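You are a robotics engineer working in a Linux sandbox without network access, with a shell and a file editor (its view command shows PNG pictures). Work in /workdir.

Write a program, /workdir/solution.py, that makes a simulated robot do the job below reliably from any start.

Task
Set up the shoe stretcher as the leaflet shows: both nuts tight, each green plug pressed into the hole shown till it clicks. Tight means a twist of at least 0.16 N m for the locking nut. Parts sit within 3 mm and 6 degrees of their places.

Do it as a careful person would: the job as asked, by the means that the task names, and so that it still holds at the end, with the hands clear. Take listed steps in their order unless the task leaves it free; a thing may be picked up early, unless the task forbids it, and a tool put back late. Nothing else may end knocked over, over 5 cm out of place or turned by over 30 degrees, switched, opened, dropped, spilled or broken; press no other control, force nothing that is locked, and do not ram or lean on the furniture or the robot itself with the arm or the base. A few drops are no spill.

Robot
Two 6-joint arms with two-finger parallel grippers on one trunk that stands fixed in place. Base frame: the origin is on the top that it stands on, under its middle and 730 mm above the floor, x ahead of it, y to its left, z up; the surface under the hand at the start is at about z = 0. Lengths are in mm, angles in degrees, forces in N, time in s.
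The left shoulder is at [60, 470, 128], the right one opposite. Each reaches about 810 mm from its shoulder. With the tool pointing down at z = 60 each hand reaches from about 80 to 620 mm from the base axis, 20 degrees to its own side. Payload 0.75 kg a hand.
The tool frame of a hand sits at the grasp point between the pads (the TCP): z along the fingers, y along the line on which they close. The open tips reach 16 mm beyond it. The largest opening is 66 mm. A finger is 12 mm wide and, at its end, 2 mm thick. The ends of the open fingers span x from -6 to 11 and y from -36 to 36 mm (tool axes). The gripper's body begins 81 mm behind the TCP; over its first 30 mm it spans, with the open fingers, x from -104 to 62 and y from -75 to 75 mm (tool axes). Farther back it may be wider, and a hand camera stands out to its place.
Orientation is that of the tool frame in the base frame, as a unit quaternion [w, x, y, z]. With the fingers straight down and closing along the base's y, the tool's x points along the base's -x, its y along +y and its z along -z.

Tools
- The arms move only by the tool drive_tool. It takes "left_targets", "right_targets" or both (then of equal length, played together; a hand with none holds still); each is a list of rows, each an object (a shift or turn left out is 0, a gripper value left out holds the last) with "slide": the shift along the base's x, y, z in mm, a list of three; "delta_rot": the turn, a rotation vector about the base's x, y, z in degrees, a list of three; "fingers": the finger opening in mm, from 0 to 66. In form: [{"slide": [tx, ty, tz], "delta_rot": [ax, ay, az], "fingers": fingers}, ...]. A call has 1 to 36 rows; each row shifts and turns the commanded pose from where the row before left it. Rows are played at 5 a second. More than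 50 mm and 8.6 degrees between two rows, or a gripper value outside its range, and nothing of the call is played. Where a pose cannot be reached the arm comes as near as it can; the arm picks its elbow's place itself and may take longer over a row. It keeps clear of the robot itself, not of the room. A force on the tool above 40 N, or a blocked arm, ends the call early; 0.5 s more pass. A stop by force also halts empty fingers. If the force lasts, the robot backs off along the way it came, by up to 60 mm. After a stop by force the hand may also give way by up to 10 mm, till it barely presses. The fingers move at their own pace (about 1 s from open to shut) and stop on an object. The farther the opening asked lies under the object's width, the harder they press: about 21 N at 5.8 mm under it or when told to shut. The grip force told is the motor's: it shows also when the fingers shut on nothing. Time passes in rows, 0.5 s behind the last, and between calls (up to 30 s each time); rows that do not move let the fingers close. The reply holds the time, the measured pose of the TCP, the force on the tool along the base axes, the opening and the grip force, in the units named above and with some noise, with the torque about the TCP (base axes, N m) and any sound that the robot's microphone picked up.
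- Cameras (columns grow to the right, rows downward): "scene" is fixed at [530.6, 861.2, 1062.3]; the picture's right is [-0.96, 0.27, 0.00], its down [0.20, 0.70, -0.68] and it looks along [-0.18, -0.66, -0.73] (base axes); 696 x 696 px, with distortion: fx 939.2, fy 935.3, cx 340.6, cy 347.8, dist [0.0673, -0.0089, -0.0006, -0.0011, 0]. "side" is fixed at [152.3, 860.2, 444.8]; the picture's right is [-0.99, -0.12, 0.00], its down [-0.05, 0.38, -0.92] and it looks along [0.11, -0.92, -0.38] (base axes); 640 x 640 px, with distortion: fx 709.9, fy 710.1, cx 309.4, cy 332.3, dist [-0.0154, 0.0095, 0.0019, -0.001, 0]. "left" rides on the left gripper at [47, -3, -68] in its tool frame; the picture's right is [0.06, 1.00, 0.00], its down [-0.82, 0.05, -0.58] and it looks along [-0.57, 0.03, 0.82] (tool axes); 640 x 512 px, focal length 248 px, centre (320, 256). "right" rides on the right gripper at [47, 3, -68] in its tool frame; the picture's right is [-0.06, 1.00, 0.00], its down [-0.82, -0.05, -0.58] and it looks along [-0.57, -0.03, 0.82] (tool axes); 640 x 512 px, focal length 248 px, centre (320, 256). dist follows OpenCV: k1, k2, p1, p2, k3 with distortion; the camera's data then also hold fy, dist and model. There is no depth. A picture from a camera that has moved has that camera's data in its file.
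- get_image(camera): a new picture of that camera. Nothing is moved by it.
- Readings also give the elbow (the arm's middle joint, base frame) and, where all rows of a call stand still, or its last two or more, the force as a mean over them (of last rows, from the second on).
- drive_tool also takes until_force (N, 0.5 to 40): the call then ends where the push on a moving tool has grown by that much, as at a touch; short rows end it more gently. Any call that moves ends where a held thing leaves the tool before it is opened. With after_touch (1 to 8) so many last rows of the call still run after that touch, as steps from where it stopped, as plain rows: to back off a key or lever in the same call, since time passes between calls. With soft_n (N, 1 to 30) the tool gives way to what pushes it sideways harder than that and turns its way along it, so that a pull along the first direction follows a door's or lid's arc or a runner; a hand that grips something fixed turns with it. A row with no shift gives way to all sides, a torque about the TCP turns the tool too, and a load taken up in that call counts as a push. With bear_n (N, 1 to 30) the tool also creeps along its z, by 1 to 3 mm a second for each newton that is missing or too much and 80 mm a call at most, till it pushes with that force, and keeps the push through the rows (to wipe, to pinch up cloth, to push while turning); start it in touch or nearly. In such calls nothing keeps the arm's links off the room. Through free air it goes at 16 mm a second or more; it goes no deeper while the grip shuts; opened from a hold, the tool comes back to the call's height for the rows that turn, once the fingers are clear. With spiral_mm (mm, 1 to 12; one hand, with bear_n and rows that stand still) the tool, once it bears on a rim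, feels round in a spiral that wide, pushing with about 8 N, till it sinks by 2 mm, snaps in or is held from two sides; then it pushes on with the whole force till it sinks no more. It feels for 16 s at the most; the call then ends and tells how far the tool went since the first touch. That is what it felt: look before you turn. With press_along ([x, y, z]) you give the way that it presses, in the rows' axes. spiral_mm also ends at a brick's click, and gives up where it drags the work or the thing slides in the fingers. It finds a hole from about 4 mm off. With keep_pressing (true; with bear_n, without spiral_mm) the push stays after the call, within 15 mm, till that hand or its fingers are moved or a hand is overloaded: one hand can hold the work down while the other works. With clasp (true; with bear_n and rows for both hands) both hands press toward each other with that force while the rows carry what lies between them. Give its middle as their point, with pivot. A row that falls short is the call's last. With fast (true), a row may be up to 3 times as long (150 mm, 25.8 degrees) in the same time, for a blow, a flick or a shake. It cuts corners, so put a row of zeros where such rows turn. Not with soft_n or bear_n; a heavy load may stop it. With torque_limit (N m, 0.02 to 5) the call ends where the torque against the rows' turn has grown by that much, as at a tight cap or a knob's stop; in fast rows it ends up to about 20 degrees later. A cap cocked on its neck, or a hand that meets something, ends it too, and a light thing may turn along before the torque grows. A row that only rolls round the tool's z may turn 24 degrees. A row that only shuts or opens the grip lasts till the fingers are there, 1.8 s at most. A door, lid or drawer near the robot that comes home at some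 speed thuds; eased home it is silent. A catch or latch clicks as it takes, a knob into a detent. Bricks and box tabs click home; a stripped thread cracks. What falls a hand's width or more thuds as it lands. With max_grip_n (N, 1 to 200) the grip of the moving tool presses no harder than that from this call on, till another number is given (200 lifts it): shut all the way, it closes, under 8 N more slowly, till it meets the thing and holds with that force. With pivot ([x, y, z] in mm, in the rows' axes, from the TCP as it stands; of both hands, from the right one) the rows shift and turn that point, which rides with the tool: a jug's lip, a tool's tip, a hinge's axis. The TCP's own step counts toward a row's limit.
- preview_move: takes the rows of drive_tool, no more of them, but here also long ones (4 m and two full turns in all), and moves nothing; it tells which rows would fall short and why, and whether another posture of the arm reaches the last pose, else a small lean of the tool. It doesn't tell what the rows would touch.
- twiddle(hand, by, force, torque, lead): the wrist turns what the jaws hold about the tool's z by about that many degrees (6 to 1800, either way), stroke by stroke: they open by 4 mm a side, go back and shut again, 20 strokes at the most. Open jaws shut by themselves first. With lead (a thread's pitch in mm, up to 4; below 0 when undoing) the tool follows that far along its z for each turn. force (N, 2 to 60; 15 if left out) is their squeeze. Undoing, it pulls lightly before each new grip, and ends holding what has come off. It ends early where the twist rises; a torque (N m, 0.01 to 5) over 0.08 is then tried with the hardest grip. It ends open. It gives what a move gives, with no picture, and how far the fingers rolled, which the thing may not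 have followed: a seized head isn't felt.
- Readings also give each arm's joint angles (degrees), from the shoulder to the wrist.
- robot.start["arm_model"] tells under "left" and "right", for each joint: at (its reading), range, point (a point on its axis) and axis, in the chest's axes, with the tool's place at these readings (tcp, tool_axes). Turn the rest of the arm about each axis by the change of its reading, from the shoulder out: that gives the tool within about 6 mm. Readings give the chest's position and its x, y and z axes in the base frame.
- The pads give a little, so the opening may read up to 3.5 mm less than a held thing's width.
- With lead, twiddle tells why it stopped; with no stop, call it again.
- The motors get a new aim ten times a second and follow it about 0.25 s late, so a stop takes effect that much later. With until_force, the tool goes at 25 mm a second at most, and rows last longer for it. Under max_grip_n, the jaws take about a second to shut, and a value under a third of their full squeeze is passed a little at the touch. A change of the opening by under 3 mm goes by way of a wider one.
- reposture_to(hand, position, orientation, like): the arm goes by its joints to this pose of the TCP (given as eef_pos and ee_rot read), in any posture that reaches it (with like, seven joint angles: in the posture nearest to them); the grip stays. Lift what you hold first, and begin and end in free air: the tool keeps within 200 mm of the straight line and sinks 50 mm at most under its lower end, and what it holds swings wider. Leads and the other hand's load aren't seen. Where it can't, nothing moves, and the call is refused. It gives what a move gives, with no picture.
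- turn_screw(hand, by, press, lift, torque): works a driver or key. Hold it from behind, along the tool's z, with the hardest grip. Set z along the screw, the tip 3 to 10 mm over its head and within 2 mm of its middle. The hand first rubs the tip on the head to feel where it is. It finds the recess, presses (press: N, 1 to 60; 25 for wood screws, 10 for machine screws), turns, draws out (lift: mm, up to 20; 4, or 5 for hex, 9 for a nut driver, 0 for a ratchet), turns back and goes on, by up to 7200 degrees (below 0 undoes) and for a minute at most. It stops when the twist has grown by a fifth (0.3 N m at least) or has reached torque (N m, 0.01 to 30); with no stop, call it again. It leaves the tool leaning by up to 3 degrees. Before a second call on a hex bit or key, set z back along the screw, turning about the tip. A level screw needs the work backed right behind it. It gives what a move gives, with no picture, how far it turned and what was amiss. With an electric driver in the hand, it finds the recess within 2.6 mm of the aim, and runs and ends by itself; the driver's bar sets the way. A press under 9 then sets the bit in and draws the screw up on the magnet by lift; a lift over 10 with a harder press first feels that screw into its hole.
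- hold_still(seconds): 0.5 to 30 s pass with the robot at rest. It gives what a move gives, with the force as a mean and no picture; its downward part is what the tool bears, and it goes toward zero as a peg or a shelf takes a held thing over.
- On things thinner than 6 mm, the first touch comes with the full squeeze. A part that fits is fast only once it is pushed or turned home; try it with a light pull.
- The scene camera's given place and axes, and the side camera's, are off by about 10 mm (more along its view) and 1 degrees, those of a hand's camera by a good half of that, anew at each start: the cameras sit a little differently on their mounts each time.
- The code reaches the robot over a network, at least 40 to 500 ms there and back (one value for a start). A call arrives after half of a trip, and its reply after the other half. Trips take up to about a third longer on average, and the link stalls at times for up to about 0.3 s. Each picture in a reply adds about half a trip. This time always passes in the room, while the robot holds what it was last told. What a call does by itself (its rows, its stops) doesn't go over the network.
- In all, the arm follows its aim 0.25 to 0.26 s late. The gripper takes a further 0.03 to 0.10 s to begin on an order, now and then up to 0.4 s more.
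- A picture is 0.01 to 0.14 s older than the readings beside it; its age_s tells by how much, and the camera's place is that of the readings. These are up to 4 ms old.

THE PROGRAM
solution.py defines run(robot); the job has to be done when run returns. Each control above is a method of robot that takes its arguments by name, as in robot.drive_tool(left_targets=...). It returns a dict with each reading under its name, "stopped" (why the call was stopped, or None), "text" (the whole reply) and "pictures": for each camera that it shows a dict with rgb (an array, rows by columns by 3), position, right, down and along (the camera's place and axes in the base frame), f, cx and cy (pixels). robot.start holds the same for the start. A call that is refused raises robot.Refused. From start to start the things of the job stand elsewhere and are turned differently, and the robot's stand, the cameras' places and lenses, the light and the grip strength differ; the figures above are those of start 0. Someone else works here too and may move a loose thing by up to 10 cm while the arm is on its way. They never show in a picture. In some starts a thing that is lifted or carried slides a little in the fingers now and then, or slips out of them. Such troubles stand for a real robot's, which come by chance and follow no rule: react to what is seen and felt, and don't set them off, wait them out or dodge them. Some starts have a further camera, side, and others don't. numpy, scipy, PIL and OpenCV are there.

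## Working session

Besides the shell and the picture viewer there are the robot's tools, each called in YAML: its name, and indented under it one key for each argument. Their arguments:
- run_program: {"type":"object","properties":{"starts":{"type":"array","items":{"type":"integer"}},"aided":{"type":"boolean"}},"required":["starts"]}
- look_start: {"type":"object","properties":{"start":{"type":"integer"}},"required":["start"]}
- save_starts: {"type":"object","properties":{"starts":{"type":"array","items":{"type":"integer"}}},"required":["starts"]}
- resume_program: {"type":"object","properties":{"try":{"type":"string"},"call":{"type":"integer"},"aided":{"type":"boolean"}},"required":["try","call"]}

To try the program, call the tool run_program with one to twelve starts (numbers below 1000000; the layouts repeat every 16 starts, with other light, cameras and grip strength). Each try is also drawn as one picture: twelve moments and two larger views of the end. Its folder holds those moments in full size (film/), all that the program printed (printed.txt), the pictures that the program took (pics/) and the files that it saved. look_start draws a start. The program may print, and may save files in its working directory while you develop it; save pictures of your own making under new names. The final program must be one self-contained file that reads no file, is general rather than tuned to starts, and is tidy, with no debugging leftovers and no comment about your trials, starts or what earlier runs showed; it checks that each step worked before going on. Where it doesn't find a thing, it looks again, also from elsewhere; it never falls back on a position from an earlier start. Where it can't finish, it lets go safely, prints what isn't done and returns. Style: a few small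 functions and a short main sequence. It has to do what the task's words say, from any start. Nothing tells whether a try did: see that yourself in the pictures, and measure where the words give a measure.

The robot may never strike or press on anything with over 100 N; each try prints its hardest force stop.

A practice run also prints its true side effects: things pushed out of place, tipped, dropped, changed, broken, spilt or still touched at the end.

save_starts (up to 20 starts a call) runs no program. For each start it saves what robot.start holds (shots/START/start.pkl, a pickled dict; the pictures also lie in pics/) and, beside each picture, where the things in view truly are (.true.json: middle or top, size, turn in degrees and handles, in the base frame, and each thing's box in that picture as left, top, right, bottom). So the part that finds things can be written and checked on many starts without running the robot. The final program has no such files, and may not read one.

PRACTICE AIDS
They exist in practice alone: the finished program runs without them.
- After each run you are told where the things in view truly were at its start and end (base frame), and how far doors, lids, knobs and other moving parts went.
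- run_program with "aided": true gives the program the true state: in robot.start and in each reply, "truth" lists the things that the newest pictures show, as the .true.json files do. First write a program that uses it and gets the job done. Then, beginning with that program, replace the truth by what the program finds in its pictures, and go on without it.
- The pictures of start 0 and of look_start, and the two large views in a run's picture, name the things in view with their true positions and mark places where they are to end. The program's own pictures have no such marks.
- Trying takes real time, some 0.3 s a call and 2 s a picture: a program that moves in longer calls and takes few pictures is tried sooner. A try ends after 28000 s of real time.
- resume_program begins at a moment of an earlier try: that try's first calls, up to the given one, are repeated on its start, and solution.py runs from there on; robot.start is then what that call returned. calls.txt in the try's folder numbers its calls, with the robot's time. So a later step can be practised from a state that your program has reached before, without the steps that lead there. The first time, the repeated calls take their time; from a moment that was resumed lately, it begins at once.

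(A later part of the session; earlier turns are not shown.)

```bash
cd /workdir && cat src/f_find.py src/g_plan.py
```

```text
# ---------------------------------------------------------------- finding the parts

class Grip:
    """A way to pinch a part: at a point where it is so wide `across`, with the fingers opened so far around it and
    their tips passing the point by `overlap`. `cost` tells how much less handy it is than the best way."""

    def __init__(self, point, width, opening, overlap, cost=0, across=Y):
        self.point, self.width, self.opening, self.overlap, self.cost, self.across = point, width, opening, overlap, cost, across


class Kind:
    """A kind of part. `looks` are the colour that gives it away, its body's tint, how much of that it shows at least,
    and the least support at which it counts as seen. `lean` is the tool's lean that shows it best when it is held."""

    def __init__(self, name, shape, looks, grips, count=1, lean=0):
        self.name, self.shape, self.body, self.count, self.round = name, shape, shape[0], count, count > 1
        self.sign, self.tint, self.least, self.needed = looks
        self.grips, self.lean = grips, lean
        self.skin = along_edges([piece for piece in shape if piece.planes is not None], 4)
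        self.points = np.vstack([piece.points for piece in shape])
        self.middle = (self.body.points.min(0) + self.body.points.max(0)) / 2
        self.size = np.ptp(self.body.points, axis=0).max()
        on_end = X if self.middle[0] > -10 else -X
        self.ups = [turn(Y, angle)[:3, 2] for angle in (0, 90, 180, 45, 135)] if self.round else [Z, on_end, Y, -Y, -Z]

    def resting(self, up, yaw, place):
        """The pose in which it lies on a place."""
        T = turn(Z, yaw) @ swing(up, Z) @ shift(*-self.middle)
        return shift(*place) @ shift(z=-apply(T, self.points)[:, 2].min()) @ T


class Thing:
    """A part of some kind at some pose. `support` tells how well it fits the pictures that it was last seen in."""

    def __init__(self, kind, pose, support=0.0, edges=0):
        self.kind, self.pose, self.support, self.middle = kind, pose, support, apply(pose, kind.middle)
        self.seen, self.score, self.tilt = support > kind.needed, (support - kind.needed) * edges, angle_between(pose[:3, 2], Z)

    def fitted(self, pictures, spread, reaches, others=()):
        """The part as the pictures show it, if it is off by about so many mm and degrees and others may hide it."""
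        kind, about = self.kind, shift(*self.middle)
        sights = [Sight(picture, kind.shape, inv(picture.camera) @ about, inv(about) @ self.pose,
                        [(other.kind.body, inv(picture.camera) @ other.pose) for other in others], 250) for picture in pictures]
        fit = Fit(sights, spread_of(*spread), reaches)
        found = about @ fit.correction @ inv(about) @ self.pose
        pixels = [picture.project(apply(found, kind.middle + 0.7 * (kind.body.points - kind.middle))) for picture in pictures]
        colours = np.vstack([picture.sample(uv)[picture.clear(uv)] for picture, uv in zip(pictures, pixels)])
        coloured = len(colours) > 0 and np.percentile(traits(colours) @ kind.tint, 60) > kind.least
        return Thing(kind, found, fit.support if coloured and fit.count > 15 else 0.0, fit.count)

    def squared(self):
        """The same round part with its y axis level, and upright, on its side or upside down if it nearly is."""
        tilt = 90 * round(self.tilt / 90) if abs(self.tilt - 90 * round(self.tilt / 90)) < 7 else self.tilt
        yaw = heading(self.pose[:3, 2]) if tilt % 180 else 0
        return Thing(self.kind, shift(*self.middle) @ turn(Z, yaw) @ turn(Y, tilt) @ shift(*-self.kind.middle), self.support)

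    def covers(self, point, margin):
        """Whether a point lies over or under the part."""
        corners = apply(self.pose, self.kind.points)[:, :2].astype(np.float32)
        return cv2.pointPolygonTest(cv2.convexHull(corners), tuple(map(float, point[:2])), True) > -margin


def heel_kind(wood, tint, least):
    grips = [Grip((0, 0, 18), 52, 66, 8), Grip((0, 0, 28), 51, 59, 6, 2), Grip((0, 0, 31), 50, 59, 5, 5),
             Grip((-18, 0, 20), 40, 56, 8, across=Z)]
    return Kind(f"{wood} heel block", heel_shape(tint), (tint, tint, least, 0.6), grips)


def toe_kind(wood, tint, least, length, bulge):
    x = -0.43 * length
    grips = [Grip((x, 18.5 * bulge, 26), 37.5, 56, 6), Grip((x, 18.2 * bulge, 31), 37, 45, 5, 2),
             Grip((-63, 18.5 * bulge, 19.5), 39, 58, 6, across=Z)]
    name = f"{'long' if length > 130 else 'short'} {wood} toe block"
    return Kind(name, toe_shape(length, bulge, tint), (tint, tint, least, 0.7), grips)


PALE_BLOCKS, DARK_BLOCKS = ([heel_kind(*wood), toe_kind(*wood, 140, -side), toe_kind(*wood, 120, side)]
                            for wood, side in ((("pale", PALE, 0.05), 1), (("dark", RED, 0.115), -1)))
NUTS = Kind("locking nut", NUT, (BRASS, DARK, -0.015, 0.5), [Grip((0, 0, 10), 29, 44, 5), Grip((0, 0, 10), 29, 37, 4, 2)], 2)
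PLUGS = Kind("plug", PLUG, (GREEN, GREEN, 0.12, 0.72), [Grip((0, 0, 12.5), 20, 35, 3.5), Grip((0, 0, 12.5), 20, 27, 3, 2)], 4, -15)
FAMILIES = [DARK_BLOCKS, PALE_BLOCKS, [PLUGS], [NUTS]]
WEDGES = [piece.points for piece in BED if piece.tint == YELLOW and piece.points[:, 2].max() > 45]


def heights_with(things):
    """The heights of the furniture and of these parts, over the grid."""
    heights = FLOOR
    for thing in things:
        points, layers = apply(thing.pose, thing.kind.skin), np.zeros_like(FLOOR)
        for level in np.linspace(points[:, 2].min(), points[:, 2].max() - 2, 12):
            cells = np.transpose(cells_of(points[points[:, 2] >= level])[::-1]).astype(np.int32)
            cv2.fillConvexPoly(layers, cv2.convexHull(cells), level + 2)
        heights = np.maximum(heights, layers)
    return heights


def patches(kind, pictures, things, heights):
    """Places where the kind's sign stands out, other than on the known things; the clearest first."""
    places = np.dstack([GRID, heights])[60:330]
    cells = places + (10 if kind.round else 22) * Z
    known = WEDGES + [apply(thing.pose, thing.kind.points) for thing in things]
    contrast = np.zeros(cells.shape[:2])
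    for picture in pictures:
        free = copy.copy(picture)
        clouds = [apply(inv(picture.camera), cloud) for cloud in known]
        free.fingers = picture.fingers | picture.covered([cloud for cloud in clouds if cloud[:, 2].min() > 0], 2)
        pixels = free.project(cells)
        seen = (free.clear(pixels) & (unit(cells - free.camera[:3, 3])[..., 2] < -0.55)).astype(np.float32)
        level = np.zeros_like(seen)
        level[seen > 0] = traits(free.sample(pixels)[seen > 0]) @ kind.sign
        near, wide = (cv2.GaussianBlur(level, (0, 0), k) / (cv2.GaussianBlur(seen, (0, 0), k) + 0.05)
                      for k in np.array([1, 2.5]) * (3 if kind.round else 6))
        contrast = np.maximum(contrast, (near - wide) * seen)
    peaks = (contrast > 0.012) & (contrast == cv2.dilate(contrast, np.ones((13, 13))))
    return places[peaks][np.argsort(-contrast[peaks])]


def guesses(kind, ups, picture, place):
    """For each way to lie, the part near the place whose outline best fits the colours."""
    steps = np.linspace(-1, 1, 17) * max(0.4 * kind.size, 14)
    offsets = np.array(list(itertools.product(steps, steps, [0])))
    width = 0.05 * kind.size * picture.f / np.linalg.norm(place - picture.camera[:3, 3]) + 1
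    for up in ups:
        for yaw in range(0, 360, 12 if not kind.round else 360 if abs(up[2]) > 0.99 else 30):
            T = kind.resting(up, yaw, place)
            points, normals, tints = outline(picture, kind.shape, inv(picture.camera) @ T, most=60)
            if len(points) < 10:
                yield Thing(kind, T)
                continue
            pixels = picture.project(apply(T, points) + offsets[:, None])
            change = traits(picture.sample(pixels - width * normals)) - traits(picture.sample(pixels + width * normals))
            change = np.where(tints.any(1), (change * tints).sum(2) / 0.04, np.minimum(abs(change[..., 3]), 0.6))
            score = (np.clip(change, -0.5, 1) * picture.clear(pixels)).mean(1)
            yield Thing(kind, shift(*offsets[score.argmax()]) @ T, score.max())


def views_of(place, radius, pictures):
    """The pictures that show most of a place, the best first."""
    def worth(picture):
        shown = picture.clear(picture.project(np.vstack([circle(k * radius, 15) for k in (0.4, 1)]) + place)).mean()
        sight = picture.camera[:3, 3] - place
        return shown ** 2 * max(unit(sight)[2], 0) * 300 / np.linalg.norm(sight)

    return [picture for picture in sorted(pictures, key=worth, reverse=True) if worth(picture) > 0.15]


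def best_fit(kinds, pictures, place, thorough):
    """The part at the place that best fits the pictures, of any of the kinds; if thorough, also a toppled block."""
    fits = []
    for kind in kinds:
        for ups in [kind.ups] if kind.round else [[up] for up in kind.ups[:5 if thorough else 1]]:
            fits += [guess.fitted(pictures, (8, 8, 6, 10, 10, 10), (6, 4, 2.5) if kind.round else (10, 6, 4, 2.5))
                     for guess in sorted(guesses(kind, ups, pictures[0], place), key=lambda guess: -guess.support)[:3]]
    TRIED.append((place, fits))  #D
    return max((fit for fit in fits if fit.covers(place, 5)), default=Thing(kinds[0], np.eye(4)),
               key=lambda fit: fit.support - 0.06 * (fit.tilt > 30 and not fit.kind.round))


def way_of_lying(kind, pictures, place, others):
    """The round part near the place, lying in the way that best fits close pictures from several sides.
    It rests on the place, unless the pictures together show it clearly higher or lower."""
    fits = [[guess.fitted([picture], (3, 3, 1.5, 8, 8, 8), (6, 4, 2.5), others)
             for guess in guesses(kind, kind.ups, picture, place)] for picture in pictures]
    TRIED.append((place, list(zip(*fits))))  #D
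    best = max(zip(*fits), key=lambda same: sum(fit.score for fit in same))
    lying = max(best, key=lambda fit: fit.score)
    between = Thing(kind, shift(*np.mean([fit.middle for fit in best], 0) - lying.middle) @ lying.pose)
    sunk = between.fitted(pictures, (4, 4, 8, 3, 3, 3), (14, 8, 4, 2.5), others)
    note("      sunk %.2f %.2f" % (lying.support, sunk.support), (sunk.middle - lying.middle).round(1))  #D
    return (sunk if sunk.seen and abs(sunk.middle - lying.middle)[2] > 4.5 else lying).squared()


def missing(kinds, things):
    return [kind for kind in kinds if sum(thing.kind is kind for thing in things) < kind.count]


def search(kinds, pictures, things, thorough=False, under=()):
    """Add to the things those of the kinds that are still missing and show in the pictures, also on the parts `under`."""
    def vacant(point, margin):
        return not any(thing.covers(point, margin) for thing in things if thing not in under)

    doubtful = []
    for place in patches(kinds[0], pictures, [thing for thing in things if thing not in under], heights_with(under))[:25]:
        views = views_of(place, 0.6 * max(kind.size for kind in kinds), pictures)[:2]
        if missing(kinds, things) and views and vacant(place, 5):
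            best = best_fit(missing(kinds, things), views, place, thorough)
            if best.seen and vacant(best.middle, 0):
                (things if best.support > 0.82 else doubtful).append(best)
    for thing in sorted(doubtful, key=lambda thing: -thing.support):
        if missing([thing.kind], things) and vacant(thing.middle, 0):
            things.append(thing)
TRIED = []  #D


# ---------------------------------------------------------------- choosing arms, grasps and places to regrasp

REGRASP = 7


def plate(x0, x1, half, z):
    return [(x, y, z) for x in np.linspace(x0, x1, 4) for y in np.linspace(-half, half, int(half / 8) + 2)]


FINGER = np.vstack([FINGER_EDGE, along_edges([Solid(FINGER_PIECES[0])], 6), *FINGER_PIECES[1:]])
HAND_BODY = np.vstack([plate(-30, 30, 75, -81), plate(-91, -54, 22, -85), plate(-111, -105, 22, -105), plate(30, 62, 10, -62),
                       circle(45, -170, 10), circle(45, -240, 10)])


def hand_points(opening):
    return np.vstack([(FINGER + [0, opening / 2, 0]) * [1, side, 1] for side in (1, -1)] + [HAND_BODY])


def disc(radius):
    return cv2.getStructuringElement(cv2.MORPH_ELLIPSE, (radius + 1, radius + 1))


class Terrain:
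    """The heights of the furniture, the parts, the leaflet, the walls, and the robot's own trunk and feet."""
    MARGINS = (0, 2, 4, 8, 14)

    def __init__(self, things, base):
        x, y = np.moveaxis(GRID, -1, 0)
        heights = np.maximum(heights_with(things), np.minimum(1.4 * (x - 168), 280) * (x > 188) * (abs(y - 30) < 290))
        heights[(x > 380) | (y < -630)] = 900
        x, y = np.moveaxis((GRID - base[:2, 3]) @ base[:2, :2], -1, 0)
        heights[np.hypot(x - 60, abs(y) - 470) < 95] = 200
        heights[np.hypot(x, y) < 50] = 900
        self.heights = [cv2.dilate(heights.astype(np.float32), disc(margin)) for margin in self.MARGINS]

    def room(self, points):
        """About how far each point is from everything, a rail on the side wall included, up to the widest margin."""
        cells = cells_of(points)
        room = np.max([np.minimum(points[..., 2] - heights[cells], margin) for heights, margin in zip(self.heights, self.MARGINS)], 0)
        return np.minimum(room, np.maximum(points[..., 1] + 565, 225 - points[..., 2]))

    def level_spots(self, radius):
        """In each strip of the table, the middle of the widest level area, if it has at least this radius.
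        Wide areas, which are for the wooden blocks, keep off the bare wood, where those are hard to see."""
        level = cv2.morphologyEx(self.heights[0], cv2.MORPH_GRADIENT, disc(2)) == 0
        level &= (FLOOR > 0) | (abs(GRID[..., 1]) < 190) | (radius < 35)
        free = 2 * cv2.distanceTransform(level.astype(np.uint8), cv2.DIST_L2, 3)
        free = np.minimum(free, radius + 25) * (abs(GRID[..., 0] + 55) < 185) * (self.heights[0] < 20) - abs(GRID[..., 0]) / 100
        strips = [free * (abs(GRID[..., 1] - y) < 35) for y in range(-350, 351, 70)]
        return [np.dstack([GRID, FLOOR]).reshape(-1, 3)[strip.argmax()] for strip in strips if strip.max() > radius]


def strain(arm, tools, opening, terrain, elbow, rise=0):
    """How awkward each of the tool's poses is, counting the way in along the fingers and a rise from it.

    The arm is steadier with its elbow bent by at least so much, and poses near those of its mishaps count as worse.
    What is out of reach or would touch is infinite."""
    shape, tools = tools.shape[:-2], tools.reshape(-1, 4, 4)
    costs = np.full(len(tools), np.inf)
    index = np.flatnonzero((tools[:, 2, 2] < -0.55) & (abs(tools[:, 2, 1]) < 0.4))
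    for way in (shift(z=rise) @ tools, tools @ shift(z=-40), tools) if len(index) else ():
        angles = arm.angles_for(way[index])
        inside = (angles > [-150, -95, 28, -120, 22, -163]) & (angles < [91, 64, 165, 120, 120, 163])
        index, angles = index[inside.all(1)], angles[inside.all(1)]
        if not len(index):
            break
    if len(index):
        points = hand_points(opening)
        room = terrain.room(apply(tools[index], points)) + np.interp(points[:, 2], [-80, -30, 10], [-3, 1, 3])
        lean, list_ = np.degrees(np.arccos(np.minimum(-tools[index, 2, 2], 1))), np.degrees(tools[index, 2, 1])
        shortfalls = [(elbow - angles[:, 2]) / 14, (40 - angles[:, 4]) / 12, lean / 28, abs(list_) / 8, abs(angles[:, 5]) / 300]
        costs[index] = (np.maximum(shortfalls, 0) ** 2).sum(0) + (np.maximum(10 - room, 0) ** 2).sum(1) / 150
        costs[index[room.min(1) < 3.5]] = np.inf
    for mishap in arm.mishaps:
        costs += 3 * np.exp(-(((tools - mishap) / (1, 1, 1, 70)) ** 2).sum((1, 2)))
    return costs.reshape(shape)


def least_strain(arms, tools, opening, terrain, elbow, extra=0):
    """The arm that best takes one of the tool's poses, and how awkward each of them is for it."""
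    costs = [strain(arm, tools, opening, terrain, elbow) + extra for arm in arms]
    return min(zip(arms, costs), key=lambda choice: choice[1].min())


def grasps_of(kind, grip):
    """The tool's poses in the part's frame: a row for each way to hold it, with the turns that its symmetry allows."""
    ways = itertools.product([0] if kind.round else [0, 180], np.arange(-180, 180, 7.5 if kind.round else 5))
    holds = np.array([turn(Y, lean) @ turn(Z, yaw) @ DOWN @ shift(-3.5, 0, grip.overlap - 16.3) for yaw, lean in ways])
    turns = np.array([turn(Z, angle) for angle in (range(0, 360, 15) if kind.round else [0])])
    grasps = shift(*grip.point) @ swing(Y, grip.across) @ turns @ holds[:, None]
    return grasps[[apply(inv(row[0]), kind.points)[:, 2].min() > -52 for row in grasps]]


class Goal:
    """Where a part belongs: in the bed's frame, or in that of the part at another goal. On its way down it meets
    the first edge `clear` mm above that place, and is caught `caught` mm above it."""

    def __init__(self, kind, local, clear=2, caught=0, anchor=None):
        self.kind, self.local, self.clear, self.caught, self.anchor = kind, local, clear, caught, anchor
        self.thing, self.turned, self.tries, self.done = None, 0, 0, False

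    @property
    def pose(self):
        return self.anchor.thing.pose @ self.local if self.anchor else self.local

    def near(self, thing):
        return np.linalg.norm(thing.middle - apply(self.pose, self.kind.middle)) < 30

    def holds(self, thing):
        off = twist_of(inv(self.pose) @ thing.pose)
        if self.kind.round:
            return np.linalg.norm(off[:2]) < 3 and -10 < off[2] < 9 and angle_between(thing.pose[:3, 2], self.pose[:3, 2]) < 15
        return np.linalg.norm(off[:2]) < 2.7 and abs(off[2]) < 2.7 and np.linalg.norm(off[3:]) < 4


def rests(kind, terrain, ups):
    """Poses in which a part can be set down on the table, with one of these axes up."""
    ways = [(up, yaw) for up in ups for yaw in range(0, 360, 30 if not kind.round else 360 if abs(up[2]) > 0.99 else 45)]
    return [kind.resting(*way, spot) for spot in terrain.level_spots(kind.size / 2 + 12) for way in ways]


def plan(arms, thing, goal, others):
    """The next move that brings a part nearer to its goal: the arm, the grip, the grasp, and where to put the part.
    It is set down on the way where it must change hands or be turned over."""
    kind, terrain = thing.kind, Terrain(others, arms[0].base)
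    grasps = [grasps_of(kind, grip) for grip in kind.grips]
    grips, ways = [grip for grip, rows in zip(kind.grips, grasps) for _ in rows], np.concatenate(grasps)

    def costs_at(T, elbow, rise=0):
        return np.array([np.concatenate([strain(arm, T @ rows, grip.width + 7 if rise else grip.opening, terrain, elbow, rise)
                                         + grip.cost / 2 for grip, rows in zip(kind.grips, grasps)]) for arm in arms])

    lean = np.degrees(np.arctan2(ways[:, 0, 2, 0], -ways[:, 0, 2, 2]))
    unhandy = np.where(abs(lean) < (31 if kind.round else 41), ((lean - kind.lean) / 20) ** 2, np.inf) if goal.caught else 0 * lean
    here = costs_at(thing.pose, 45)
    places, costs = [goal.pose], [costs_at(shift(z=6) @ goal.pose, 62, goal.clear) + unhandy[:, None]]
    if (here.min(2) + costs[0].min(2)).min() > REGRASP and np.isfinite(here.min()):
        places += rests(kind, terrain, kind.ups[:3 if kind.round else 2 if angle_between(thing.pose[2, :3], goal.pose[2, :3]) > 30 else 1])
        costs += [costs_at(T, 50) for T in places[1:]]
    each = np.min(costs, 3)
    onward = np.r_[0, np.full(len(places) - 1, np.inf)]
    for _ in range(3):
        holding = (each + onward[:, None, None]).min(0)
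        onward[1:] = (each[1:] + holding).min((1, 2)) + REGRASP
    totals = here.min(2) + each + onward[:, None, None]
    if np.isfinite(totals.min()):
        place, arm, way = np.unravel_index(totals.argmin(), totals.shape)
        grasp = ways[way, here[arm, way].argmin()]
        PLANNED[:] = [totals.min(), here[arm, way].min(), each[place, arm, way], lean[way], kind.grips.index(grips[way])]  #D
        target = copy.copy(goal) if place == 0 else Goal(kind, places[place])
        target.local = target.local @ ways[way, costs[place][arm, way].argmin()] @ inv(grasp)
        return arms[arm], grips[way], grasp, target
PLANNED = []  #D
```

```bash
cd /workdir && cat src/h_work.py
```

```text
# ---------------------------------------------------------------- moving about and looking

SURVEY = np.array([[(-130, 40, 0, -12), (80, 120, 0, 12), (60, 350, -20, -8), (-140, 360, 10, -12), (0, 460, 0, -12)],
                   [(-200, 220, -110, -12), (-120, 60, -140, -12), (60, 160, -160, -12), (160, 430, -110, -12), (-70, 490, -110, 0)]])


def hand_at(x, y, z, yaw=0, lean=0):
    """The tool pointing down with its camera toward the robot, then leaning and turned by so many degrees."""
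    return shift(x, y, z) @ turn(Z, yaw) @ turn(Y, -lean) @ DOWN


class Bench:
    """The two arms, and the parts as they were last seen."""

    def __init__(self, robot):
        self.arms, self.things, self.busy = [Arm(robot, "left", 1), Arm(robot, "right", -1)], [], None
        self.landmarks, self.lost, self.scatter, self.random = BED + BOARD, None, 0, np.random.default_rng(0)

    def others(self, thing):
        return [other for other in self.things if other is not thing]

    def terrain(self, without=None):
        return Terrain(self.others(without), self.arms[0].base)

    def park(self, arm):
        self.travel(arm, arm.base @ hand_at(300, 470 * arm.side, 260))

    def travel(self, arm, goal, opening=None):
        """Rise, cross over at the least height that clears everything, and come down to the goal."""
        if self.busy not in (None, arm):
            self.park(self.busy)
        self.busy, arm.wanted = arm, goal
        terrain, points = self.terrain(), hand_points(max(arm.opening, opening or 0))
        if arm.held:
            points = np.vstack([points, apply(arm.held.pose, arm.held.kind.skin)])
        near = np.linalg.norm(difference(arm.tool, goal)) < 60
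        routes = []
        for level in (0, 72, 90, 112, 140, 180, 230)[0 if near else 1:]:
            rises = [max(0, level - apply(T, points)[:, 2].min()) for T in (arm.tool, goal)]
            ends = [shift(z=rise) @ T for rise, T in zip(rises, (arm.tool, goal))]
            path = np.array([arm.tool_at(angles, arm.errors) for angles in np.linspace(*arm.angles_for(np.array(ends)), 30)])
            lack = np.clip((7 if near else 13) - terrain.room(apply(path, points)).min(1), 0, 20)
            routes.append(((lack ** 2).sum() + level / 10, rises, ends))
        cost, rises, ends = min(routes, key=lambda route: route[0])
        if cost > 100: note("      TIGHT ROUTE %.0f" % cost, np.round(rises), arm.tool[:3, 3].round(), goal[:3, 3].round())  #D
        stopped = rises[0] > 2 and arm.line(ends[0])
        stopped = stopped or arm.swing_to(ends[1], fingers=opening) or rises[1] > 2 and arm.line(goal)
        if stopped:
            raise Trouble(stopped)

    def look(self, arm, landmarks=None):
        """A picture whose pose is known from the landmarks in it. If the bed has slid on the board, it alone counts."""
        screens = [(thing.kind.body, thing.pose) for thing in self.things]
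        if arm.held:
            screens.append((arm.held.kind.body, arm.tool @ arm.held.pose))
        picture = arm.picture()
        before = picture.camera  #D
        fit = first = arm.locate(picture, landmarks or self.landmarks, screens)
        for size in (2, 6):
            if fit.support < 0.5 and fit.count > 100:
                note("      relocate %.2f %d" % (fit.support, fit.count))  #D
                arm.doubt(size)
                fit = arm.locate(picture, BED, screens)
        if not landmarks and first.support < 0.5 and fit.support > 0.7 and fit.count > 100:
            note("      BED ALONE")  #D
            self.landmarks = BED
        looked(arm, picture, fit, before)  #D
        picture.located = fit.support > 0.5
        return picture

    def view(self, arm, tool, landmarks=None):
        self.travel(arm, tool, 66)
        return self.look(arm, landmarks)

    def calibrate(self):
        """Find the bed with each arm, and learn from it what the arm's readings are worth."""
        for arm in self.arms:
            arm.line(shift(z=max(0, 250 - arm.tool[2, 3])) @ arm.tool, fingers=66)
            arm.swing_to(hand_at(300, 470 * arm.side, 260))
        for arm in self.arms:
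            for x, y, yaw in ((300, 110, 0), (340, 60, -30), (260, 200, 30), (300, 110, 60)):
                arm.swing_to(hand_at(x, y * arm.side, 290, yaw * arm.side, -8))
                picture = arm.picture()
                if arm.find_mount(picture) and arm.find_bed(picture):
                    break
            else:
                raise Trouble(f"the {arm.name} hand does not find the bed")
            for x, y, z, yaw, lean in ((-70, 60, 170, 50, 10), (-20, 130, 160, -70, -10), (-20, 170, 170, -170, 10)):
                arm.swing_to(hand_at(x, y * arm.side, z, yaw * arm.side, lean))
                self.look(arm)
            arm.swing_to(arm.base @ hand_at(300, 470 * arm.side, 260))

    def viewpoints(self, points):
        """For each point the arm that gets highest over it, and its pose; those of the busy arm first."""
        terrain, drops, chosen = self.terrain(), np.arange(0, 100, 15), []
        for x, y, yaw, lean in points:
            tools = np.array([hand_at(x, y, 260 - drop, yaw, lean) for drop in drops])
            arm, costs = least_strain(self.arms, tools, 66, terrain, 35, drops / 15)
            chosen += [(arm, tools[costs.argmin()])] * int(np.isfinite(costs.min()))
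        return sorted(chosen, key=lambda choice: (choice[0] is not self.busy, choice[0].side))

    def survey(self):
        """Look from more and more places till all the parts are known: over the place of a lost part, over the whole
        table, and from its far side. Each survey looks from other places than the one before."""
        pictures, lost, self.lost = [], self.lost, None
        rounds = [np.r_[points, points * (1, -1, -1, 1)] + self.scatter * self.random.uniform(-1, 1, (10, 4)) for points in SURVEY]
        self.scatter = np.array([30, 30, 25, 0])
        if lost:
            x, y = np.clip(lost.middle[:2], (-150, -450), (90, 450))
            rounds.insert(0, [(x - 20, y, 0, 0), (x + 20, y, -150 * np.sign(y), 0)])
        for number, points in enumerate(rounds):
            for arm, tool in self.viewpoints(points):
                with contextlib.suppress(Trouble):
                    pictures.append(self.view(arm, tool))
            if lost and pictures and not number:
                again = lost.fitted(pictures, (3, 3, 3, 4, 4, 4), (10, 6, 4, 2.5), self.things)
                self.things += [again] * bool(again.support > 0.85)
            thorough = bool(lost or number)
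            for kinds in FAMILIES:
                if missing(kinds, self.things):
                    search(kinds, pictures, self.things, thorough)
                if missing(kinds, self.things) and thorough and kinds[0].round:
                    search(kinds, pictures, self.things, under=[thing for thing in self.things if not thing.kind.round])
            note("  survey", number, [(t.kind.name, *t.middle.round().tolist(), int(t.tilt), round(float(t.support), 2)) for t in self.things if not lost or t.kind is lost.kind])  #D
            if not any(missing(kinds, self.things) for kinds in FAMILIES):
                break

    def update(self, thing, found):
        """Note where a part is now, or forget it if it is not there."""
        tell("   ", thing, found)  #D
        if not found.seen:
            self.things, self.lost = self.others(thing), thing
            raise Trouble(f"the {thing.kind.name} is not where it was")
        vars(thing).update(vars(found))

    def refit(self, thing, pictures, spread, reaches):
        """Note where the pictures show a part: all of them together or, if they disagree, the first that shows it."""
        for some in [pictures, *zip(pictures)]:
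            if (found := thing.fitted(some, spread, reaches, self.others(thing))).seen:
                break
        self.update(thing, found)

    def close_views(self, thing, count):
        """Close pictures of a part, from sides that are free and far apart."""
        terrain, ways = self.terrain(thing), np.array(list(itertools.product(range(0, 360, 20), (40, 25), (-10, 0, 10, 20), (0, 70))))
        tools = np.array([shift(*thing.middle) @ turn(Z, yaw) @ turn(Y, -slant) @ shift(z=160 + thing.kind.size / 4 + farther)
                          @ turn(Y, slant - lean) @ DOWN @ shift(-47, 0, 68) for yaw, slant, lean, farther in ways])
        sights = thing.middle + np.linspace(0.12, 0.8, 12)[:, None] * (apply(tools, [(47, 0, -68)]) - thing.middle)
        extra = 20 * (terrain.room(sights).min(1) < 3) + (40 - ways[:, 1]) / 4 + ways[:, 3] / 8
        arm, costs = least_strain(self.arms, shift(z=-15) @ tools, 66, terrain, 35, extra)
        yaws, chosen = np.radians(ways[:, 0]), []
        while len(chosen) < count and np.isfinite(costs.min()):
            chosen.append(costs.argmin())
            costs = costs + 30 * np.maximum(np.cos(yaws - yaws[chosen[-1]]) + 0.3, 0) ** 2
        if not chosen:
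            raise Trouble(f"the {thing.kind.name} is out of reach")
        chosen.sort(key=lambda k: arm.angles_for(tools[k])[5] * -np.sign(arm.angles[5]))
        return [self.view(arm, tools[k], BED if abs(thing.middle[:2]).max() < 130 else None) for k in chosen]

    def inspect(self, thing):
        """Look closely at a part from several sides, to tell how it lies."""
        if not thing.kind.round:
            return self.refit(thing, self.close_views(thing, 2), (4, 4, 4, 4, 4, 4), (12, 7, 4, 2.5))
        ground = heights_with([other for other in self.things if not other.kind.round])[cells_of(thing.middle)]
        place = np.r_[thing.middle[:2], min(ground, thing.middle[2] - 5)]
        self.update(thing, way_of_lying(thing.kind, self.close_views(thing, 3), place, self.others(thing)))


# ---------------------------------------------------------------- handling the parts

THREAD, STROKE, NUT_GRIP = 2160, 315, NUTS.grips[0]
PECKS = [(0, 0), (0, 0), (1.4, 0), (-1.4, 0), (0, 1.4), (0, -1.4), (1, 1), (-1, -1), (1, -1), (-1, 1)]


def pick(bench, thing, arm, grip, grasp):
    """Grip the part and lift it a little."""
    kind = thing.kind
    bench.travel(arm, thing.pose @ grasp @ shift(z=-45), grip.opening)
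    arm.doubt()
    for back in (15, 0):
        before = thing.pose
        bench.refit(thing, [bench.look(arm)], (4, 4, 1, 1.5, 1.5, 4), (12, 7, 4, 2.5))
        if np.linalg.norm(difference(before, thing.pose)) > 10:
            raise Trouble(f"the {kind.name} has moved")
        arm.settle(np.eye(4), thing.pose @ grasp @ shift(z=-back), 1.2 + back / 5)
    note("    at", difference(thing.pose @ grasp, arm.tool).round(1))  #D
    arm.grip(0)
    note("    shut", difference(thing.pose @ grasp, arm.tool).round(1), state(arm))  #D
    if not -4.5 < arm.opening - grip.width < 2.5:
        arm.grip(grip.opening)
        raise Trouble(f"the grip missed the {kind.name}")
    bench.things.remove(thing)
    for each in bench.arms:
        each.clicked = False
    held = inv(arm.tool) @ thing.pose
    arm.held = Thing(kind, shift(y=-apply(held, grip.point)[1]) @ held)
    if arm.line(shift(z=25) @ arm.tool, 0.5):
        raise Trouble(f"the {kind.name} does not come along")


def aim(bench, arm, goal):
    """Look at the held part and at where it is to go. Returns whether both were seen."""
    if not arm.holding:
        raise Trouble(f"the {arm.held.kind.name} slipped out")
    picture = bench.look(arm, BED if goal.caught else None)
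    in_hand = copy.copy(picture)
    in_hand.camera = arm.mount
    held = arm.held.fitted([in_hand], (1, 0.5, 1, 1, 2, 1), (5, 3, 2.5))
    slid = arm.held.fitted([in_hand], (3, 1, 3, 2, 6, 2), (14, 8, 4, 2.5))
    held = slid if slid.support > held.support + 0.03 else held
    tell_held(arm, picture, goal, held)  #D
    if held.seen:
        arm.held = held
    if goal.anchor:
        carried = Thing(held.kind, picture.camera @ inv(arm.mount) @ arm.held.pose)
        block = max((goal.anchor.thing.fitted([picture], spread, reaches, [carried]) for spread, reaches in
                     (((1, 1, 0.3, 0.3, 0.3, 0.7), (4, 2.5)), ((4, 4, 0.3, 0.3, 0.3, 2), (14, 8, 4, 2.5)))), key=lambda fit: fit.support)
        if block.seen:
            bench.update(goal.anchor.thing, block)
        return held.seen and block.seen
    return held.seen and picture.located or not goal.caught


def seat(bench, arm, goal):
    """Lower the held part until the goal has caught it; where it meets an edge, lift it and aim again."""
    bench.travel(arm, shift(z=goal.clear + 20) @ goal.pose @ inv(arm.held.pose))
    arm.doubt()
    doubts = 0
    for offset in PECKS:
        seen, gap = aim(bench, arm, goal), np.inf
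        if arm.settle(arm.held.pose, shift(z=goal.clear + 7) @ goal.pose, 2.5) and (aim(bench, arm, goal) or seen):
            gap = arm.lower(arm.held.pose, shift(*offset) @ goal.pose, goal.caught, 12)
            note("    peck", offset, "gap %.1f" % gap, state(arm))  #D
            if gap < goal.caught + 1.5 or not goal.caught:
                if goal.caught and not goal.kind.round:
                    arm.line(goal.pose @ inv(arm.held.pose), 0.25)
                    note("    down", difference(goal.pose, arm.tool @ arm.held.pose).round(1), state(arm))  #D
                return
        doubts += gap > goal.clear + 4
        arm.line(shift(z=goal.clear + 16 - (arm.tool @ arm.held.pose - goal.pose)[2, 3]) @ arm.tool, 0.4)
        if doubts > 1:
            break
    raise Trouble(f"the {goal.kind.name} does not go in")


def release(bench, arm, goal):
    """Let go, draw back, and see where the part has come to rest."""
    thing, arm.held = Thing(goal.kind, goal.pose), None
    bench.things.append(thing)
    arm.grip(arm.opening + 9)
    arm.line(arm.tool @ shift(z=-40), 0.5)
    arm.grip(66)
    bench.refit(thing, [bench.look(arm, BED if goal.caught else None)], (2, 2, 3, 2, 2, 3), (12, 7, 4, 2.5))
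    return thing


def recover(bench):
    """Bring the busy arm clear, and set down whatever it still holds."""
    arm = bench.busy
    if arm.held:
        arm.grip(0)
    if arm.held and arm.holding:
        kind, terrain = arm.held.kind, bench.terrain()
        places = np.array(rests(kind, terrain, kind.ups[:3]))
        costs = strain(arm, places @ inv(arm.held.pose), arm.opening + 12, terrain, 45) + REGRASP * (1 - places[:, 2, 2])
        goal = Goal(kind, places[costs.argmin()])
        seat(bench, arm, goal)
        release(bench, arm, goal)
        return
    if arm.held:
        bench.lost, arm.held = Thing(arm.held.kind, arm.tool @ arm.held.pose), None
    if arm.tool[2, 3] < 150:
        arm.line(arm.tool @ shift(z=-40), 0.5)


def leaning_tools(point, tool_point):
    """Poses that put a point of the tool at a point of the bed, upright or leaning, and their leans."""
    ways = list(itertools.product(range(0, 360, 15), range(-24, 25, 2)))
    return (np.array([shift(*point) @ hand_at(0, 0, 0, yaw, lean) @ shift(*-np.array(tool_point)) for yaw, lean in ways]),
            np.array([lean for _, lean in ways]))


def stroke(arm, quick):
    """Turn the nut: so far quickly and lightly gripped, and the rest of the way in small steps with the hardest grip.
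    Returns whether it has come tight."""
    end = arm.roll + STROKE
    if quick > 20:
        arm.grip(0, 10)
        if abs(arm.opening - NUT_GRIP.width) > 4:
            raise Trouble("the grip missed the locking nut")
        arm.spin(quick, 20)
        note("      spun", arm.tool[:3, 3].round(1), "twist %.2f" % arm.twist, state(arm))  #D
    if quick < STROKE / 2:
        arm.grip(0)
        while arm.roll < end - 3:
            arm.spin(3 if arm.twist < 0.15 else 1, 3)
            note("      final", "spin %.1f lag %.1f twist %.2f" % (arm.angles[5], arm.side * (arm.angles - arm.aim)[5], arm.twist), arm.tool[:3, 3].round(1), state(arm))  #D
            if arm.twist > max(0.3, 0.0125 * arm.squeeze):
                return True
    return False


def tighten(bench, goal):
    """Run the nut down its thread stroke by stroke, until it is tight."""
    tools, leans = leaning_tools(apply(goal.pose, (0, 0, 12)), (0, 0, 12))
    arm, costs = least_strain(bench.arms, shift(z=-6) @ tools, NUT_GRIP.opening, bench.terrain(goal.thing), 30, (leans / 3) ** 2)
    tool = tools[costs.argmin()]
    tool = tool @ turn(Z, arm.side * arm.angles_for(tool)[5] - 160)
    note("  tighten", arm.name, "lean", leans[costs.argmin()], arm.angles_for(tool).round())  #D
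    for roll in (170, 0):
        bench.travel(arm, tool @ shift(z=-30) @ turn(Z, roll), NUT_GRIP.opening)
        arm.doubt()
        bench.look(arm, BED)
    axis = inv(from_twist(arm.errors[12:18]))
    arm.settle(axis, tool, 3)
    for _ in range(12):
        arm.steady(axis, shift(z=-7 * min(goal.turned / THREAD, 1)) @ tool)
        note("    stroke", round(goal.turned))  #D
        start = arm.roll
        try:
            tight = stroke(arm, min(THREAD - 40 - goal.turned, STROKE))
        finally:
            goal.turned += arm.roll - start
            arm.grip(NUT_GRIP.opening)
        if tight:
            note("    turned", round(goal.turned))  #D
            arm.line(arm.tool @ shift(z=-35))
            nut = Thing(NUTS, shift(z=-5) @ goal.pose).fitted([bench.look(arm, BED)], (0.5, 0.5, 3, 1, 1, 1), (8, 4, 2.5))
            tell("   ", goal.thing, nut)  #D
            if nut.pose[2, 3] < goal.pose[2, 3] - 3.5:
                return
            break
        arm.spin(arm.side * arm.aim[5] - 160, 23.5)
        bench.look(arm, BED)
    raise Trouble("the locking nut does not come tight")


def press(bench, goal):
    """Press the plug all the way home with the nearly shut fingertips; it clicks on the way."""
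    tips = shift(3.5, 0, 16.3)
    for again in range(3):
        tools, leans = leaning_tools(apply(goal.pose, (0, 0, 21.3)), tips[:3, 3])
        arm, costs = least_strain(bench.arms, tools, 6, bench.terrain(goal.thing), 55, (leans / 6) ** 2)
        tool = tools[costs.argmin()]
        bench.travel(arm, shift(z=30) @ tool, 50)
        check(bench, goal, [bench.look(arm, BED)])
        top = pose(tool[:3, :3], apply(goal.pose, (0, 0, 21.3)))
        arm.grip(6)
        arm.settle(tips, shift(z=10) @ top, 2.5)
        gap = arm.lower(tips, top, -8, 25)
        note("    pressed", [a.clicked for a in bench.arms], "gap %.1f" % gap)  #D
        arm.line(shift(z=30) @ arm.tool, 0.5)
        arm.grip(50)
        check(bench, goal, [bench.look(arm, BED)])
        if any(each.clicked for each in bench.arms) or again and gap < 0.5:
            return
    raise Trouble("the plug does not click")


def check(bench, goal, pictures):
    """See that a plug stands in its hole, and where its block is."""
    bench.refit(goal.anchor.thing, pictures, (1, 1, 0.5, 0.4, 0.4, 0.7), (4, 2.5))
    bench.refit(goal.thing, pictures, (1.5, 1.5, 2, 2, 2, 1), (7, 4, 2.5))
    note("    plug at", twist_of(inv(goal.pose) @ goal.thing.pose).round(1)[:3])  #D
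    if not goal.holds(goal.thing):
        raise Trouble("the plug is not in its hole")
```

```bash
cd /workdir && cat src/i_main.py devlog.py sm.sh dl.sh dv.py
```

```text
# ---------------------------------------------------------------- the job

def leaflet():
    """The goals in the leaflet's order: heel blocks, nuts, toe blocks, plugs."""
    stations = ((72, PALE_BLOCKS), (-72, DARK_BLOCKS))
    heels = [Goal(blocks[0], shift(95, y, 40), 54, 32) for y, blocks in stations]
    nuts = [Goal(NUTS, shift(95, y, 87), 7, 2.5) for y, _ in stations]
    toes, plugs = [], []
    for y, blocks in stations:
        for kind, length, bulge in ((blocks[1], 140, -np.sign(y)), (blocks[2], 120, np.sign(y))):
            toes.append(Goal(kind, shift(10, y + 9 * bulge, 40), 8, 3))
            plugs.append(Goal(PLUGS, shift(*toe_holes(length, bulge)[int(bulge > 0)]) @ shift(z=-7), 7, 3.5, toes[-1]))
    return heels + nuts[::-1] + toes + plugs[::-1]


def bring(bench, thing, goal, loose):
    """Carry the part one move nearer to its goal; where there is no other way, the fingers may brush loose neighbours.
    Returns the part as it is seen afterwards."""
    for brush in (0, 3, 6):
        others = [Thing(other.kind, shift(*brush * unit((other.middle - thing.middle)[:2])) @ other.pose) if other in loose else other
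                  for other in bench.others(thing)]
        if move := plan(bench.arms, thing, goal, others):
            arm, grip, grasp, target = move
            note("  move t%.0f" % SPY[0].t, goal.kind.name, arm.name, np.round(PLANNED, 1), thing.middle.round(), "->", target.pose[:3, 3].round(), "tilt %.0f" % thing.tilt)  #D
            pick(bench, thing, arm, grip, grasp)
            goal.turned = 0
            seat(bench, arm, target)
            return release(bench, arm, target)
    bench.inspect(thing)
    raise Trouble(f"the {thing.kind.name} cannot be gripped")


def advance(bench, goal, goals):
    """Take the next step toward a goal: find its part, carry it one move nearer, and make it fast once it is there."""
    goal.thing, goal.done = None, False
    loose = [thing for thing in bench.things if all(thing is not other.thing for other in goals)]
    parts = [thing for thing in loose if thing.kind is goal.kind]
    if bench.lost or not parts:
        return bench.survey()
    thing = max(parts, key=lambda part: (goal.near(part), part.middle[1] * goal.pose[1, 3]))
    if not goal.holds(thing) and (goal.kind.round or goal.near(thing) or thing.tilt > 30):
        bench.inspect(thing)
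    if not goal.holds(thing):
        thing = bring(bench, thing, goal, loose)
    if goal.holds(thing):
        goal.thing = thing
        if goal.kind.round:
            (tighten if goal.kind is NUTS else press)(bench, goal)
        goal.done = True
        note("GOAL", goal.kind.name, "t%.0f" % SPY[0].t)  #D
        for arm in bench.arms:
            arm.mishaps.clear()


def still_open(bench, goals):
    """The goals from the first one on that is not met."""
    return list(itertools.dropwhile(lambda goal: goal.done and goal.thing in bench.things and goal.holds(goal.thing), goals))


def achieve(bench, goals):
    """Work through the goals in their order. After any trouble the hand lets go and draws back before it goes on."""
    troubled = False
    while remaining := still_open(bench, goals):
        goal = remaining[0]
        goal.tries += 1
        if goal.tries > 24:
            raise Trouble(f"the {goal.kind.name} cannot be fitted")
        try:
            if troubled:
                recover(bench)
                troubled = False
                if goal.anchor:
                    bench.inspect(goal.anchor.thing)
            else:
                checkpoint(bench, goals)  #D
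                advance(bench, goal, goals)
        except Trouble as trouble:
            note("  TROUBLE", trouble)  #D
            troubled = True
            bench.busy.mishaps.append(bench.busy.wanted)


def review(bench, goals):
    """Look once more at each plug and its block."""
    note("REVIEW t%.0f" % SPY[0].t)  #D
    for goal in goals[::-1]:
        if goal.anchor:
            with contextlib.suppress(Trouble):
                check(bench, goal, bench.close_views(goal.thing, 1))


def stand_clear(bench):
    """Let go safely of whatever is held, and take the hand away."""
    for step in (recover, recover, lambda bench: bench.park(bench.busy)) if bench.busy else ():
        with contextlib.suppress(Trouble):
            step(bench)


def run(robot):
    robot = Spy(robot)  #D
    if RESUME and robot.start["time_s"] > 1:  #D
        return dev_resume(robot)  #D
    bench, goals = Bench(robot), leaflet()
    try:
        bench.calibrate()
        bench.survey()
        achieve(bench, goals)
        review(bench, goals)
        achieve(bench, goals)
    except Trouble as trouble:
        print("Giving up:", trouble)
    stand_clear(bench)
    remaining = [goal.kind.name for goal in still_open(bench, goals)]
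    print("Not done: " + ", ".join(remaining) if remaining else "The shoe stretcher is set up.")
    note("END t%.0f cpu %.0f" % (SPY[0].t, time.process_time()), remaining)  #D


import os, pickle, time, traceback
np.set_printoptions(precision=2, suppress=True, linewidth=200)
PARTS={'long pale':(140,-1),'short pale':(120,1),'long dark':(140,1),'short dark':(120,-1)}
SPY=[];NPIC=[0]
def note(*a):
    print(*a,file=open('log.txt','a'))
def looked(arm,picture,fit,before):
    NPIC[0]+=1
    moving=abs(arm.angles-arm.before_picture).max()
    if fit.support<.6 or moving>.3 or np.linalg.norm(difference(before,picture.camera)[:3])>3: note('      look#%d %s sup %.2f n %d'%(NPIC[0],arm.name,fit.support,fit.count),difference(before,picture.camera).round(1),'moving %.2f'%moving)
    pickle.dump(dict(n=NPIC[0],hand=arm.name,gain=arm.gain,camera=picture.camera,mount=arm.mount,opening=arm.opening,tool=arm.tool,angles=arm.angles,held=arm.held and (arm.held.kind.name,arm.held.pose),truth=SPY[0].truth,bed=SPY[0].bed,call=SPY[0].n,images=SPY[0].images,support=fit.support),open('looks.pkl','ab'))
def truth_bed(truth):
    t=[t for t in truth if 'bed' in t['name']]
    return shift(t[0]['centre'][0],t[0]['centre'][1],0)@turn(Z,t[0]['yaw']+90) if t else None
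def versus(thing):
    S=SPY[0]
    if not S.truth: return ''
    P=apply(thing.pose,thing.kind.skin);c=apply(thing.pose,(thing.kind.skin.min(0)+thing.kind.skin.max(0))/2)
    C=[(apply(inv(S.bed),t['centre'])-c,t) for t in S.truth if thing.kind.name in t['name']]
    if not C: return '| unseen'
    d,t=min(C,key=lambda x:np.linalg.norm(x[0]))
    return '| true %s t%d'%(d.round(1),t['tilt'])+(' y%d'%t['yaw'] if 'plug' not in t['name'] else '')
def tell(pre,old,new):
    note(pre,'#%d %s sup %.2f at %s t%.0f d %s'%(NPIC[0],new.kind.name,new.support,new.pose[:3,3].round(1),new.tilt,(difference(old.pose,new.pose) if not new.kind.round else new.middle-old.middle).round(1)),versus(new))
def tell_held(arm,picture,goal,held):
    T=picture.camera@inv(arm.mount)@held.pose
    note('    #%d held sup %.2f d %s off %s'%(NPIC[0],held.support,difference(arm.held.pose,held.pose).round(1),difference(goal.pose,T).round(1)),versus(Thing(held.kind,T)))
def state(a):
    r=a.reply;return 'open %.1f grip %.1f F %s'%(a.opening,r[a.name+'_grasp_force'],np.array(r[a.name+'_force']))
class Spy:
    def __init__(m,robot):
        m.r=robot;m.start=robot.start;m.Refused=robot.Refused;m.truth=robot.start.get('truth');m.n=0;m.t=0;m.images=0;m.bed=m.truth and truth_bed(m.truth);SPY[:]=[m]
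    def __getattr__(m,name):
        def call(**k):
            m.n+=1
            try: r=getattr(m.r,name)(**k)
            except m.Refused as e: note('   REFUSED',name,e);raise
            m.t=r.get('time_s',m.t)
            if m.t>CAP or os.path.exists('/workdir/STOP'): raise TimeoutError('dev cap')
            if name=='get_image':
                m.truth=r.get('truth');m.images+=1
                if m.truth and truth_bed(m.truth) is not None: m.bed=truth_bed(m.truth)
            else:
                extra=' | '.join(l for l in r['text'].split('\n') if l.strip() and not l.startswith(('left_','right_','time_s','chest','left joints allow','right joints allow','stops so far')))
                if extra: note('   [%d %s t%.0f] %s'%(m.n,name,r.get('time_s',0),extra[:200]))
            return r
        return call

CAP=2300;RESUME=None;UNTIL=99
def checkpoint(bench,goals):
    th=lambda t:(t.kind.name,t.pose,t.support)
    d=dict(arms=[{a:b for a,b in vars(arm).items() if a not in('robot','chain','held')} for arm in bench.arms],things=[th(t) for t in bench.things],busy=bench.arms.index(bench.busy),bed=bench.landmarks is BED,lost=bench.lost and th(bench.lost),
           goals=[[i for i,t in enumerate(bench.things) if t is g.thing] for g in goals],state=[(g.done,g.turned) for g in goals],n=SPY[0].n,truthbed=SPY[0].bed)
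    pickle.dump(d,open('check%d.pkl'%SPY[0].n,'wb'));note('CHECK call',SPY[0].n,'cpu %.0f'%time.process_time())
def dev_resume(robot):
    d=pickle.load(open(RESUME,'rb'));K={k.name:k for f in FAMILIES for k in f};bench=Bench.__new__(Bench);bench.arms=[];robot.n=d['n'];robot.bed=d['truthbed']
    for a in d['arms']:
        arm=Arm.__new__(Arm);vars(arm).update(a,robot=robot,chain=Chain(a['side']),held=None);bench.arms.append(arm)
    mk=lambda n,T,s:Thing(K[n],T,s)
    bench.things=[mk(*t) for t in d['things']];bench.busy=bench.arms[d['busy']];bench.lost=d['lost'] and mk(*d['lost']);bench.landmarks=BED if d['bed'] else BED+BOARD;bench.scatter=np.array([30,30,25,0]);bench.random=np.random.default_rng(1);goals=leaflet()
    for g,i,st in zip(goals,d['goals'],d['state']): g.thing=bench.things[i[0]] if i else None;g.done,g.turned=st
    dev_work(bench,goals)
def dev_work(bench,goals):
    achieve(bench,goals[:UNTIL]);review(bench,goals[:UNTIL]);achieve(bench,goals[:UNTIL]);stand_clear(bench)
#!/bin/sh
# short summary of a run's log
grep -v "final\|lower \|look#\|spun\|stroke \|steady\|CHECK\| sup \|^    at \|shut \|down \|plug at" $1/log.txt | cut -c1-${2:-150}
#!/bin/sh
# dl.sh run from to : detailed log between two patterns
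sed -n "/$2/,/$3/p" runs/$1/log.txt | grep -v "look#.*sup 0.[6-9]\|look#.*sup 1\|CHECK\|final\|spun\|steady" | cut -c1-${4:-150} | awk '/lower/{n++; l=$0; next} {if(n){print l, "(" n ")"; n=0} print}'
import os
os.environ['OPENBLAS_NUM_THREADS']='1'
import glob,pickle,json,time,sys
for _f in sorted(glob.glob('/workdir/src/[a-y]_*.py')): exec(compile(open(_f).read(),_f,'exec'))
from mont import mont
np.set_printoptions(precision=2, suppress=True, linewidth=200)
def camT(p): return pose(Rotation.from_matrix(np.array([p['right'],p['down'],p['along']],float).T).as_matrix(),p['position'])
def toolT(r,h):
    q=r[h+'_ee_rot'];return pose(Rotation.from_quat([*q[1:],q[0]]).as_matrix(),r[h+'_eef_pos'])
def loadpic(f):
    d=json.load(open(f+'.json'));d['rgb']=cv2.imread(f+'.png')[...,::-1];return d
def draw(pic,items,s=1.0,pad=20,crop=False,gamma=.75):
    """items: (shape, seen_as[, screens])"""
    U=[pic.pixels(apply(it[1],outline(pic,it[0],it[1],it[2] if len(it)>2 else (),3000)[0])) for it in items]
    im=(255*np.clip(pic.rgb[...,::-1]/255,0,1)**gamma).astype('u1');x0=y0=0
    if crop is not False:
        A=np.vstack(U) if crop is True else np.array(crop)
        if len(A):
            c=(A.min(0)+A.max(0))/2;r=int(min((A.max(0)-A.min(0)).max()/2+pad,255));x0,y0=np.clip(c-r,0,pic.size-2*r).astype(int);im=im[y0:y0+2*r,x0:x0+2*r]
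    if s>20: s=s/im.shape[1]
    c=cv2.resize(im,None,fx=s,fy=s,interpolation=cv2.INTER_CUBIC)
    for k,uv in enumerate(U):
        for p in (uv-[x0,y0]+.5)*s-.5: cv2.circle(c,tuple(np.round(p*8).astype(int)),5,[(255,0,255),(255,255,0),(0,0,255),(0,255,255)][k%4],-1,cv2.LINE_AA,3)
    return c
def views(run,s):
    out=[]
    for v in pickle.load(open(f'/workdir/runs/{run:03d}_start{s}/log.pkl','rb')):
        if 'rgb' not in v: continue
        p=Picture(dict(rgb=v['rgb'],f=247.7,cx=320,cy=256),v.get('gain',1.0));p.camera=v['camera'];p.fingers=np.unpackbits(v['fingers']).reshape(512,640);v['pic']=p;out.append(v)
    return out
def crop(p,centre,r,w=400,gamma=.8):
    c=apply(inv(p.camera),centre);uv=p.pixels(c);k=r/c[2]*p.f;s=w/(2*k)
    M=np.array([[s,0,w/2-s*uv[0]],[0,s,w/2-s*uv[1]]]);im=(255*np.clip(p.rgb[...,::-1]/255,0,1)**gamma).astype('u1')
    return cv2.warpAffine(im,M,(w,w),flags=cv2.INTER_CUBIC)[::-1,::-1].copy()
KINDS={k.name:k for f in FAMILIES for k in f};KINDS['bunion plug']=PLUGS
def looks(run,s):
    out=[];d=f'/workdir/runs/{run:03d}_start{s}';f=open(d+'/looks.pkl','rb');F=sorted((x[:-4] for x in glob.glob(d+'/pics/*.png') if '/000_' not in x),key=lambda x:int(x.split('/')[-1].split('_')[0]))
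    while True:
        try: v=pickle.load(f)
        except EOFError: return out
        v['file']=F[v['images']-1];out.append(v)
def lookpic(v):
    p=Picture(loadpic(v['file']),v['gain']);p.camera=v['camera'];p.fingers=p.covered([apply(inv(v['mount']),c) for c in finger_clouds(v['opening'])],3);return p
def true_pose(t,bed):
    k=KINDS[t['name']];c=(0,0,8) if k is NUTS else (0,0,11) if k is PLUGS else (2.5,0,20) if 'heel' in k.name else (k.middle[0],np.sign(k.middle[1])*18.5,26)
    return inv(bed)@shift(*t['centre'])@turn(Z,t['yaw']+90)@shift(*-np.array(c))
def note(*a): pass
def loadcheck(f):
    d=pickle.load(open(f,'rb'));bench=Bench.__new__(Bench);bench.arms=[]
    for a in d['arms']:
        arm=Arm.__new__(Arm);vars(arm).update(a,robot=None,chain=Chain(a['side']),held=None);arm.mishaps=[];bench.arms.append(arm)
    bench.things=[Thing(KINDS[n],T,s) for n,T,s in d['things']];bench.busy=bench.arms[d['busy']];bench.lost=None;bench.landmarks=BED+BOARD;goals=leaflet()
    bench.bed=d['truthbed']
    for g,i in zip(goals,d['goals']): g.thing=bench.things[i[0]] if i else None
    return bench,goals
```

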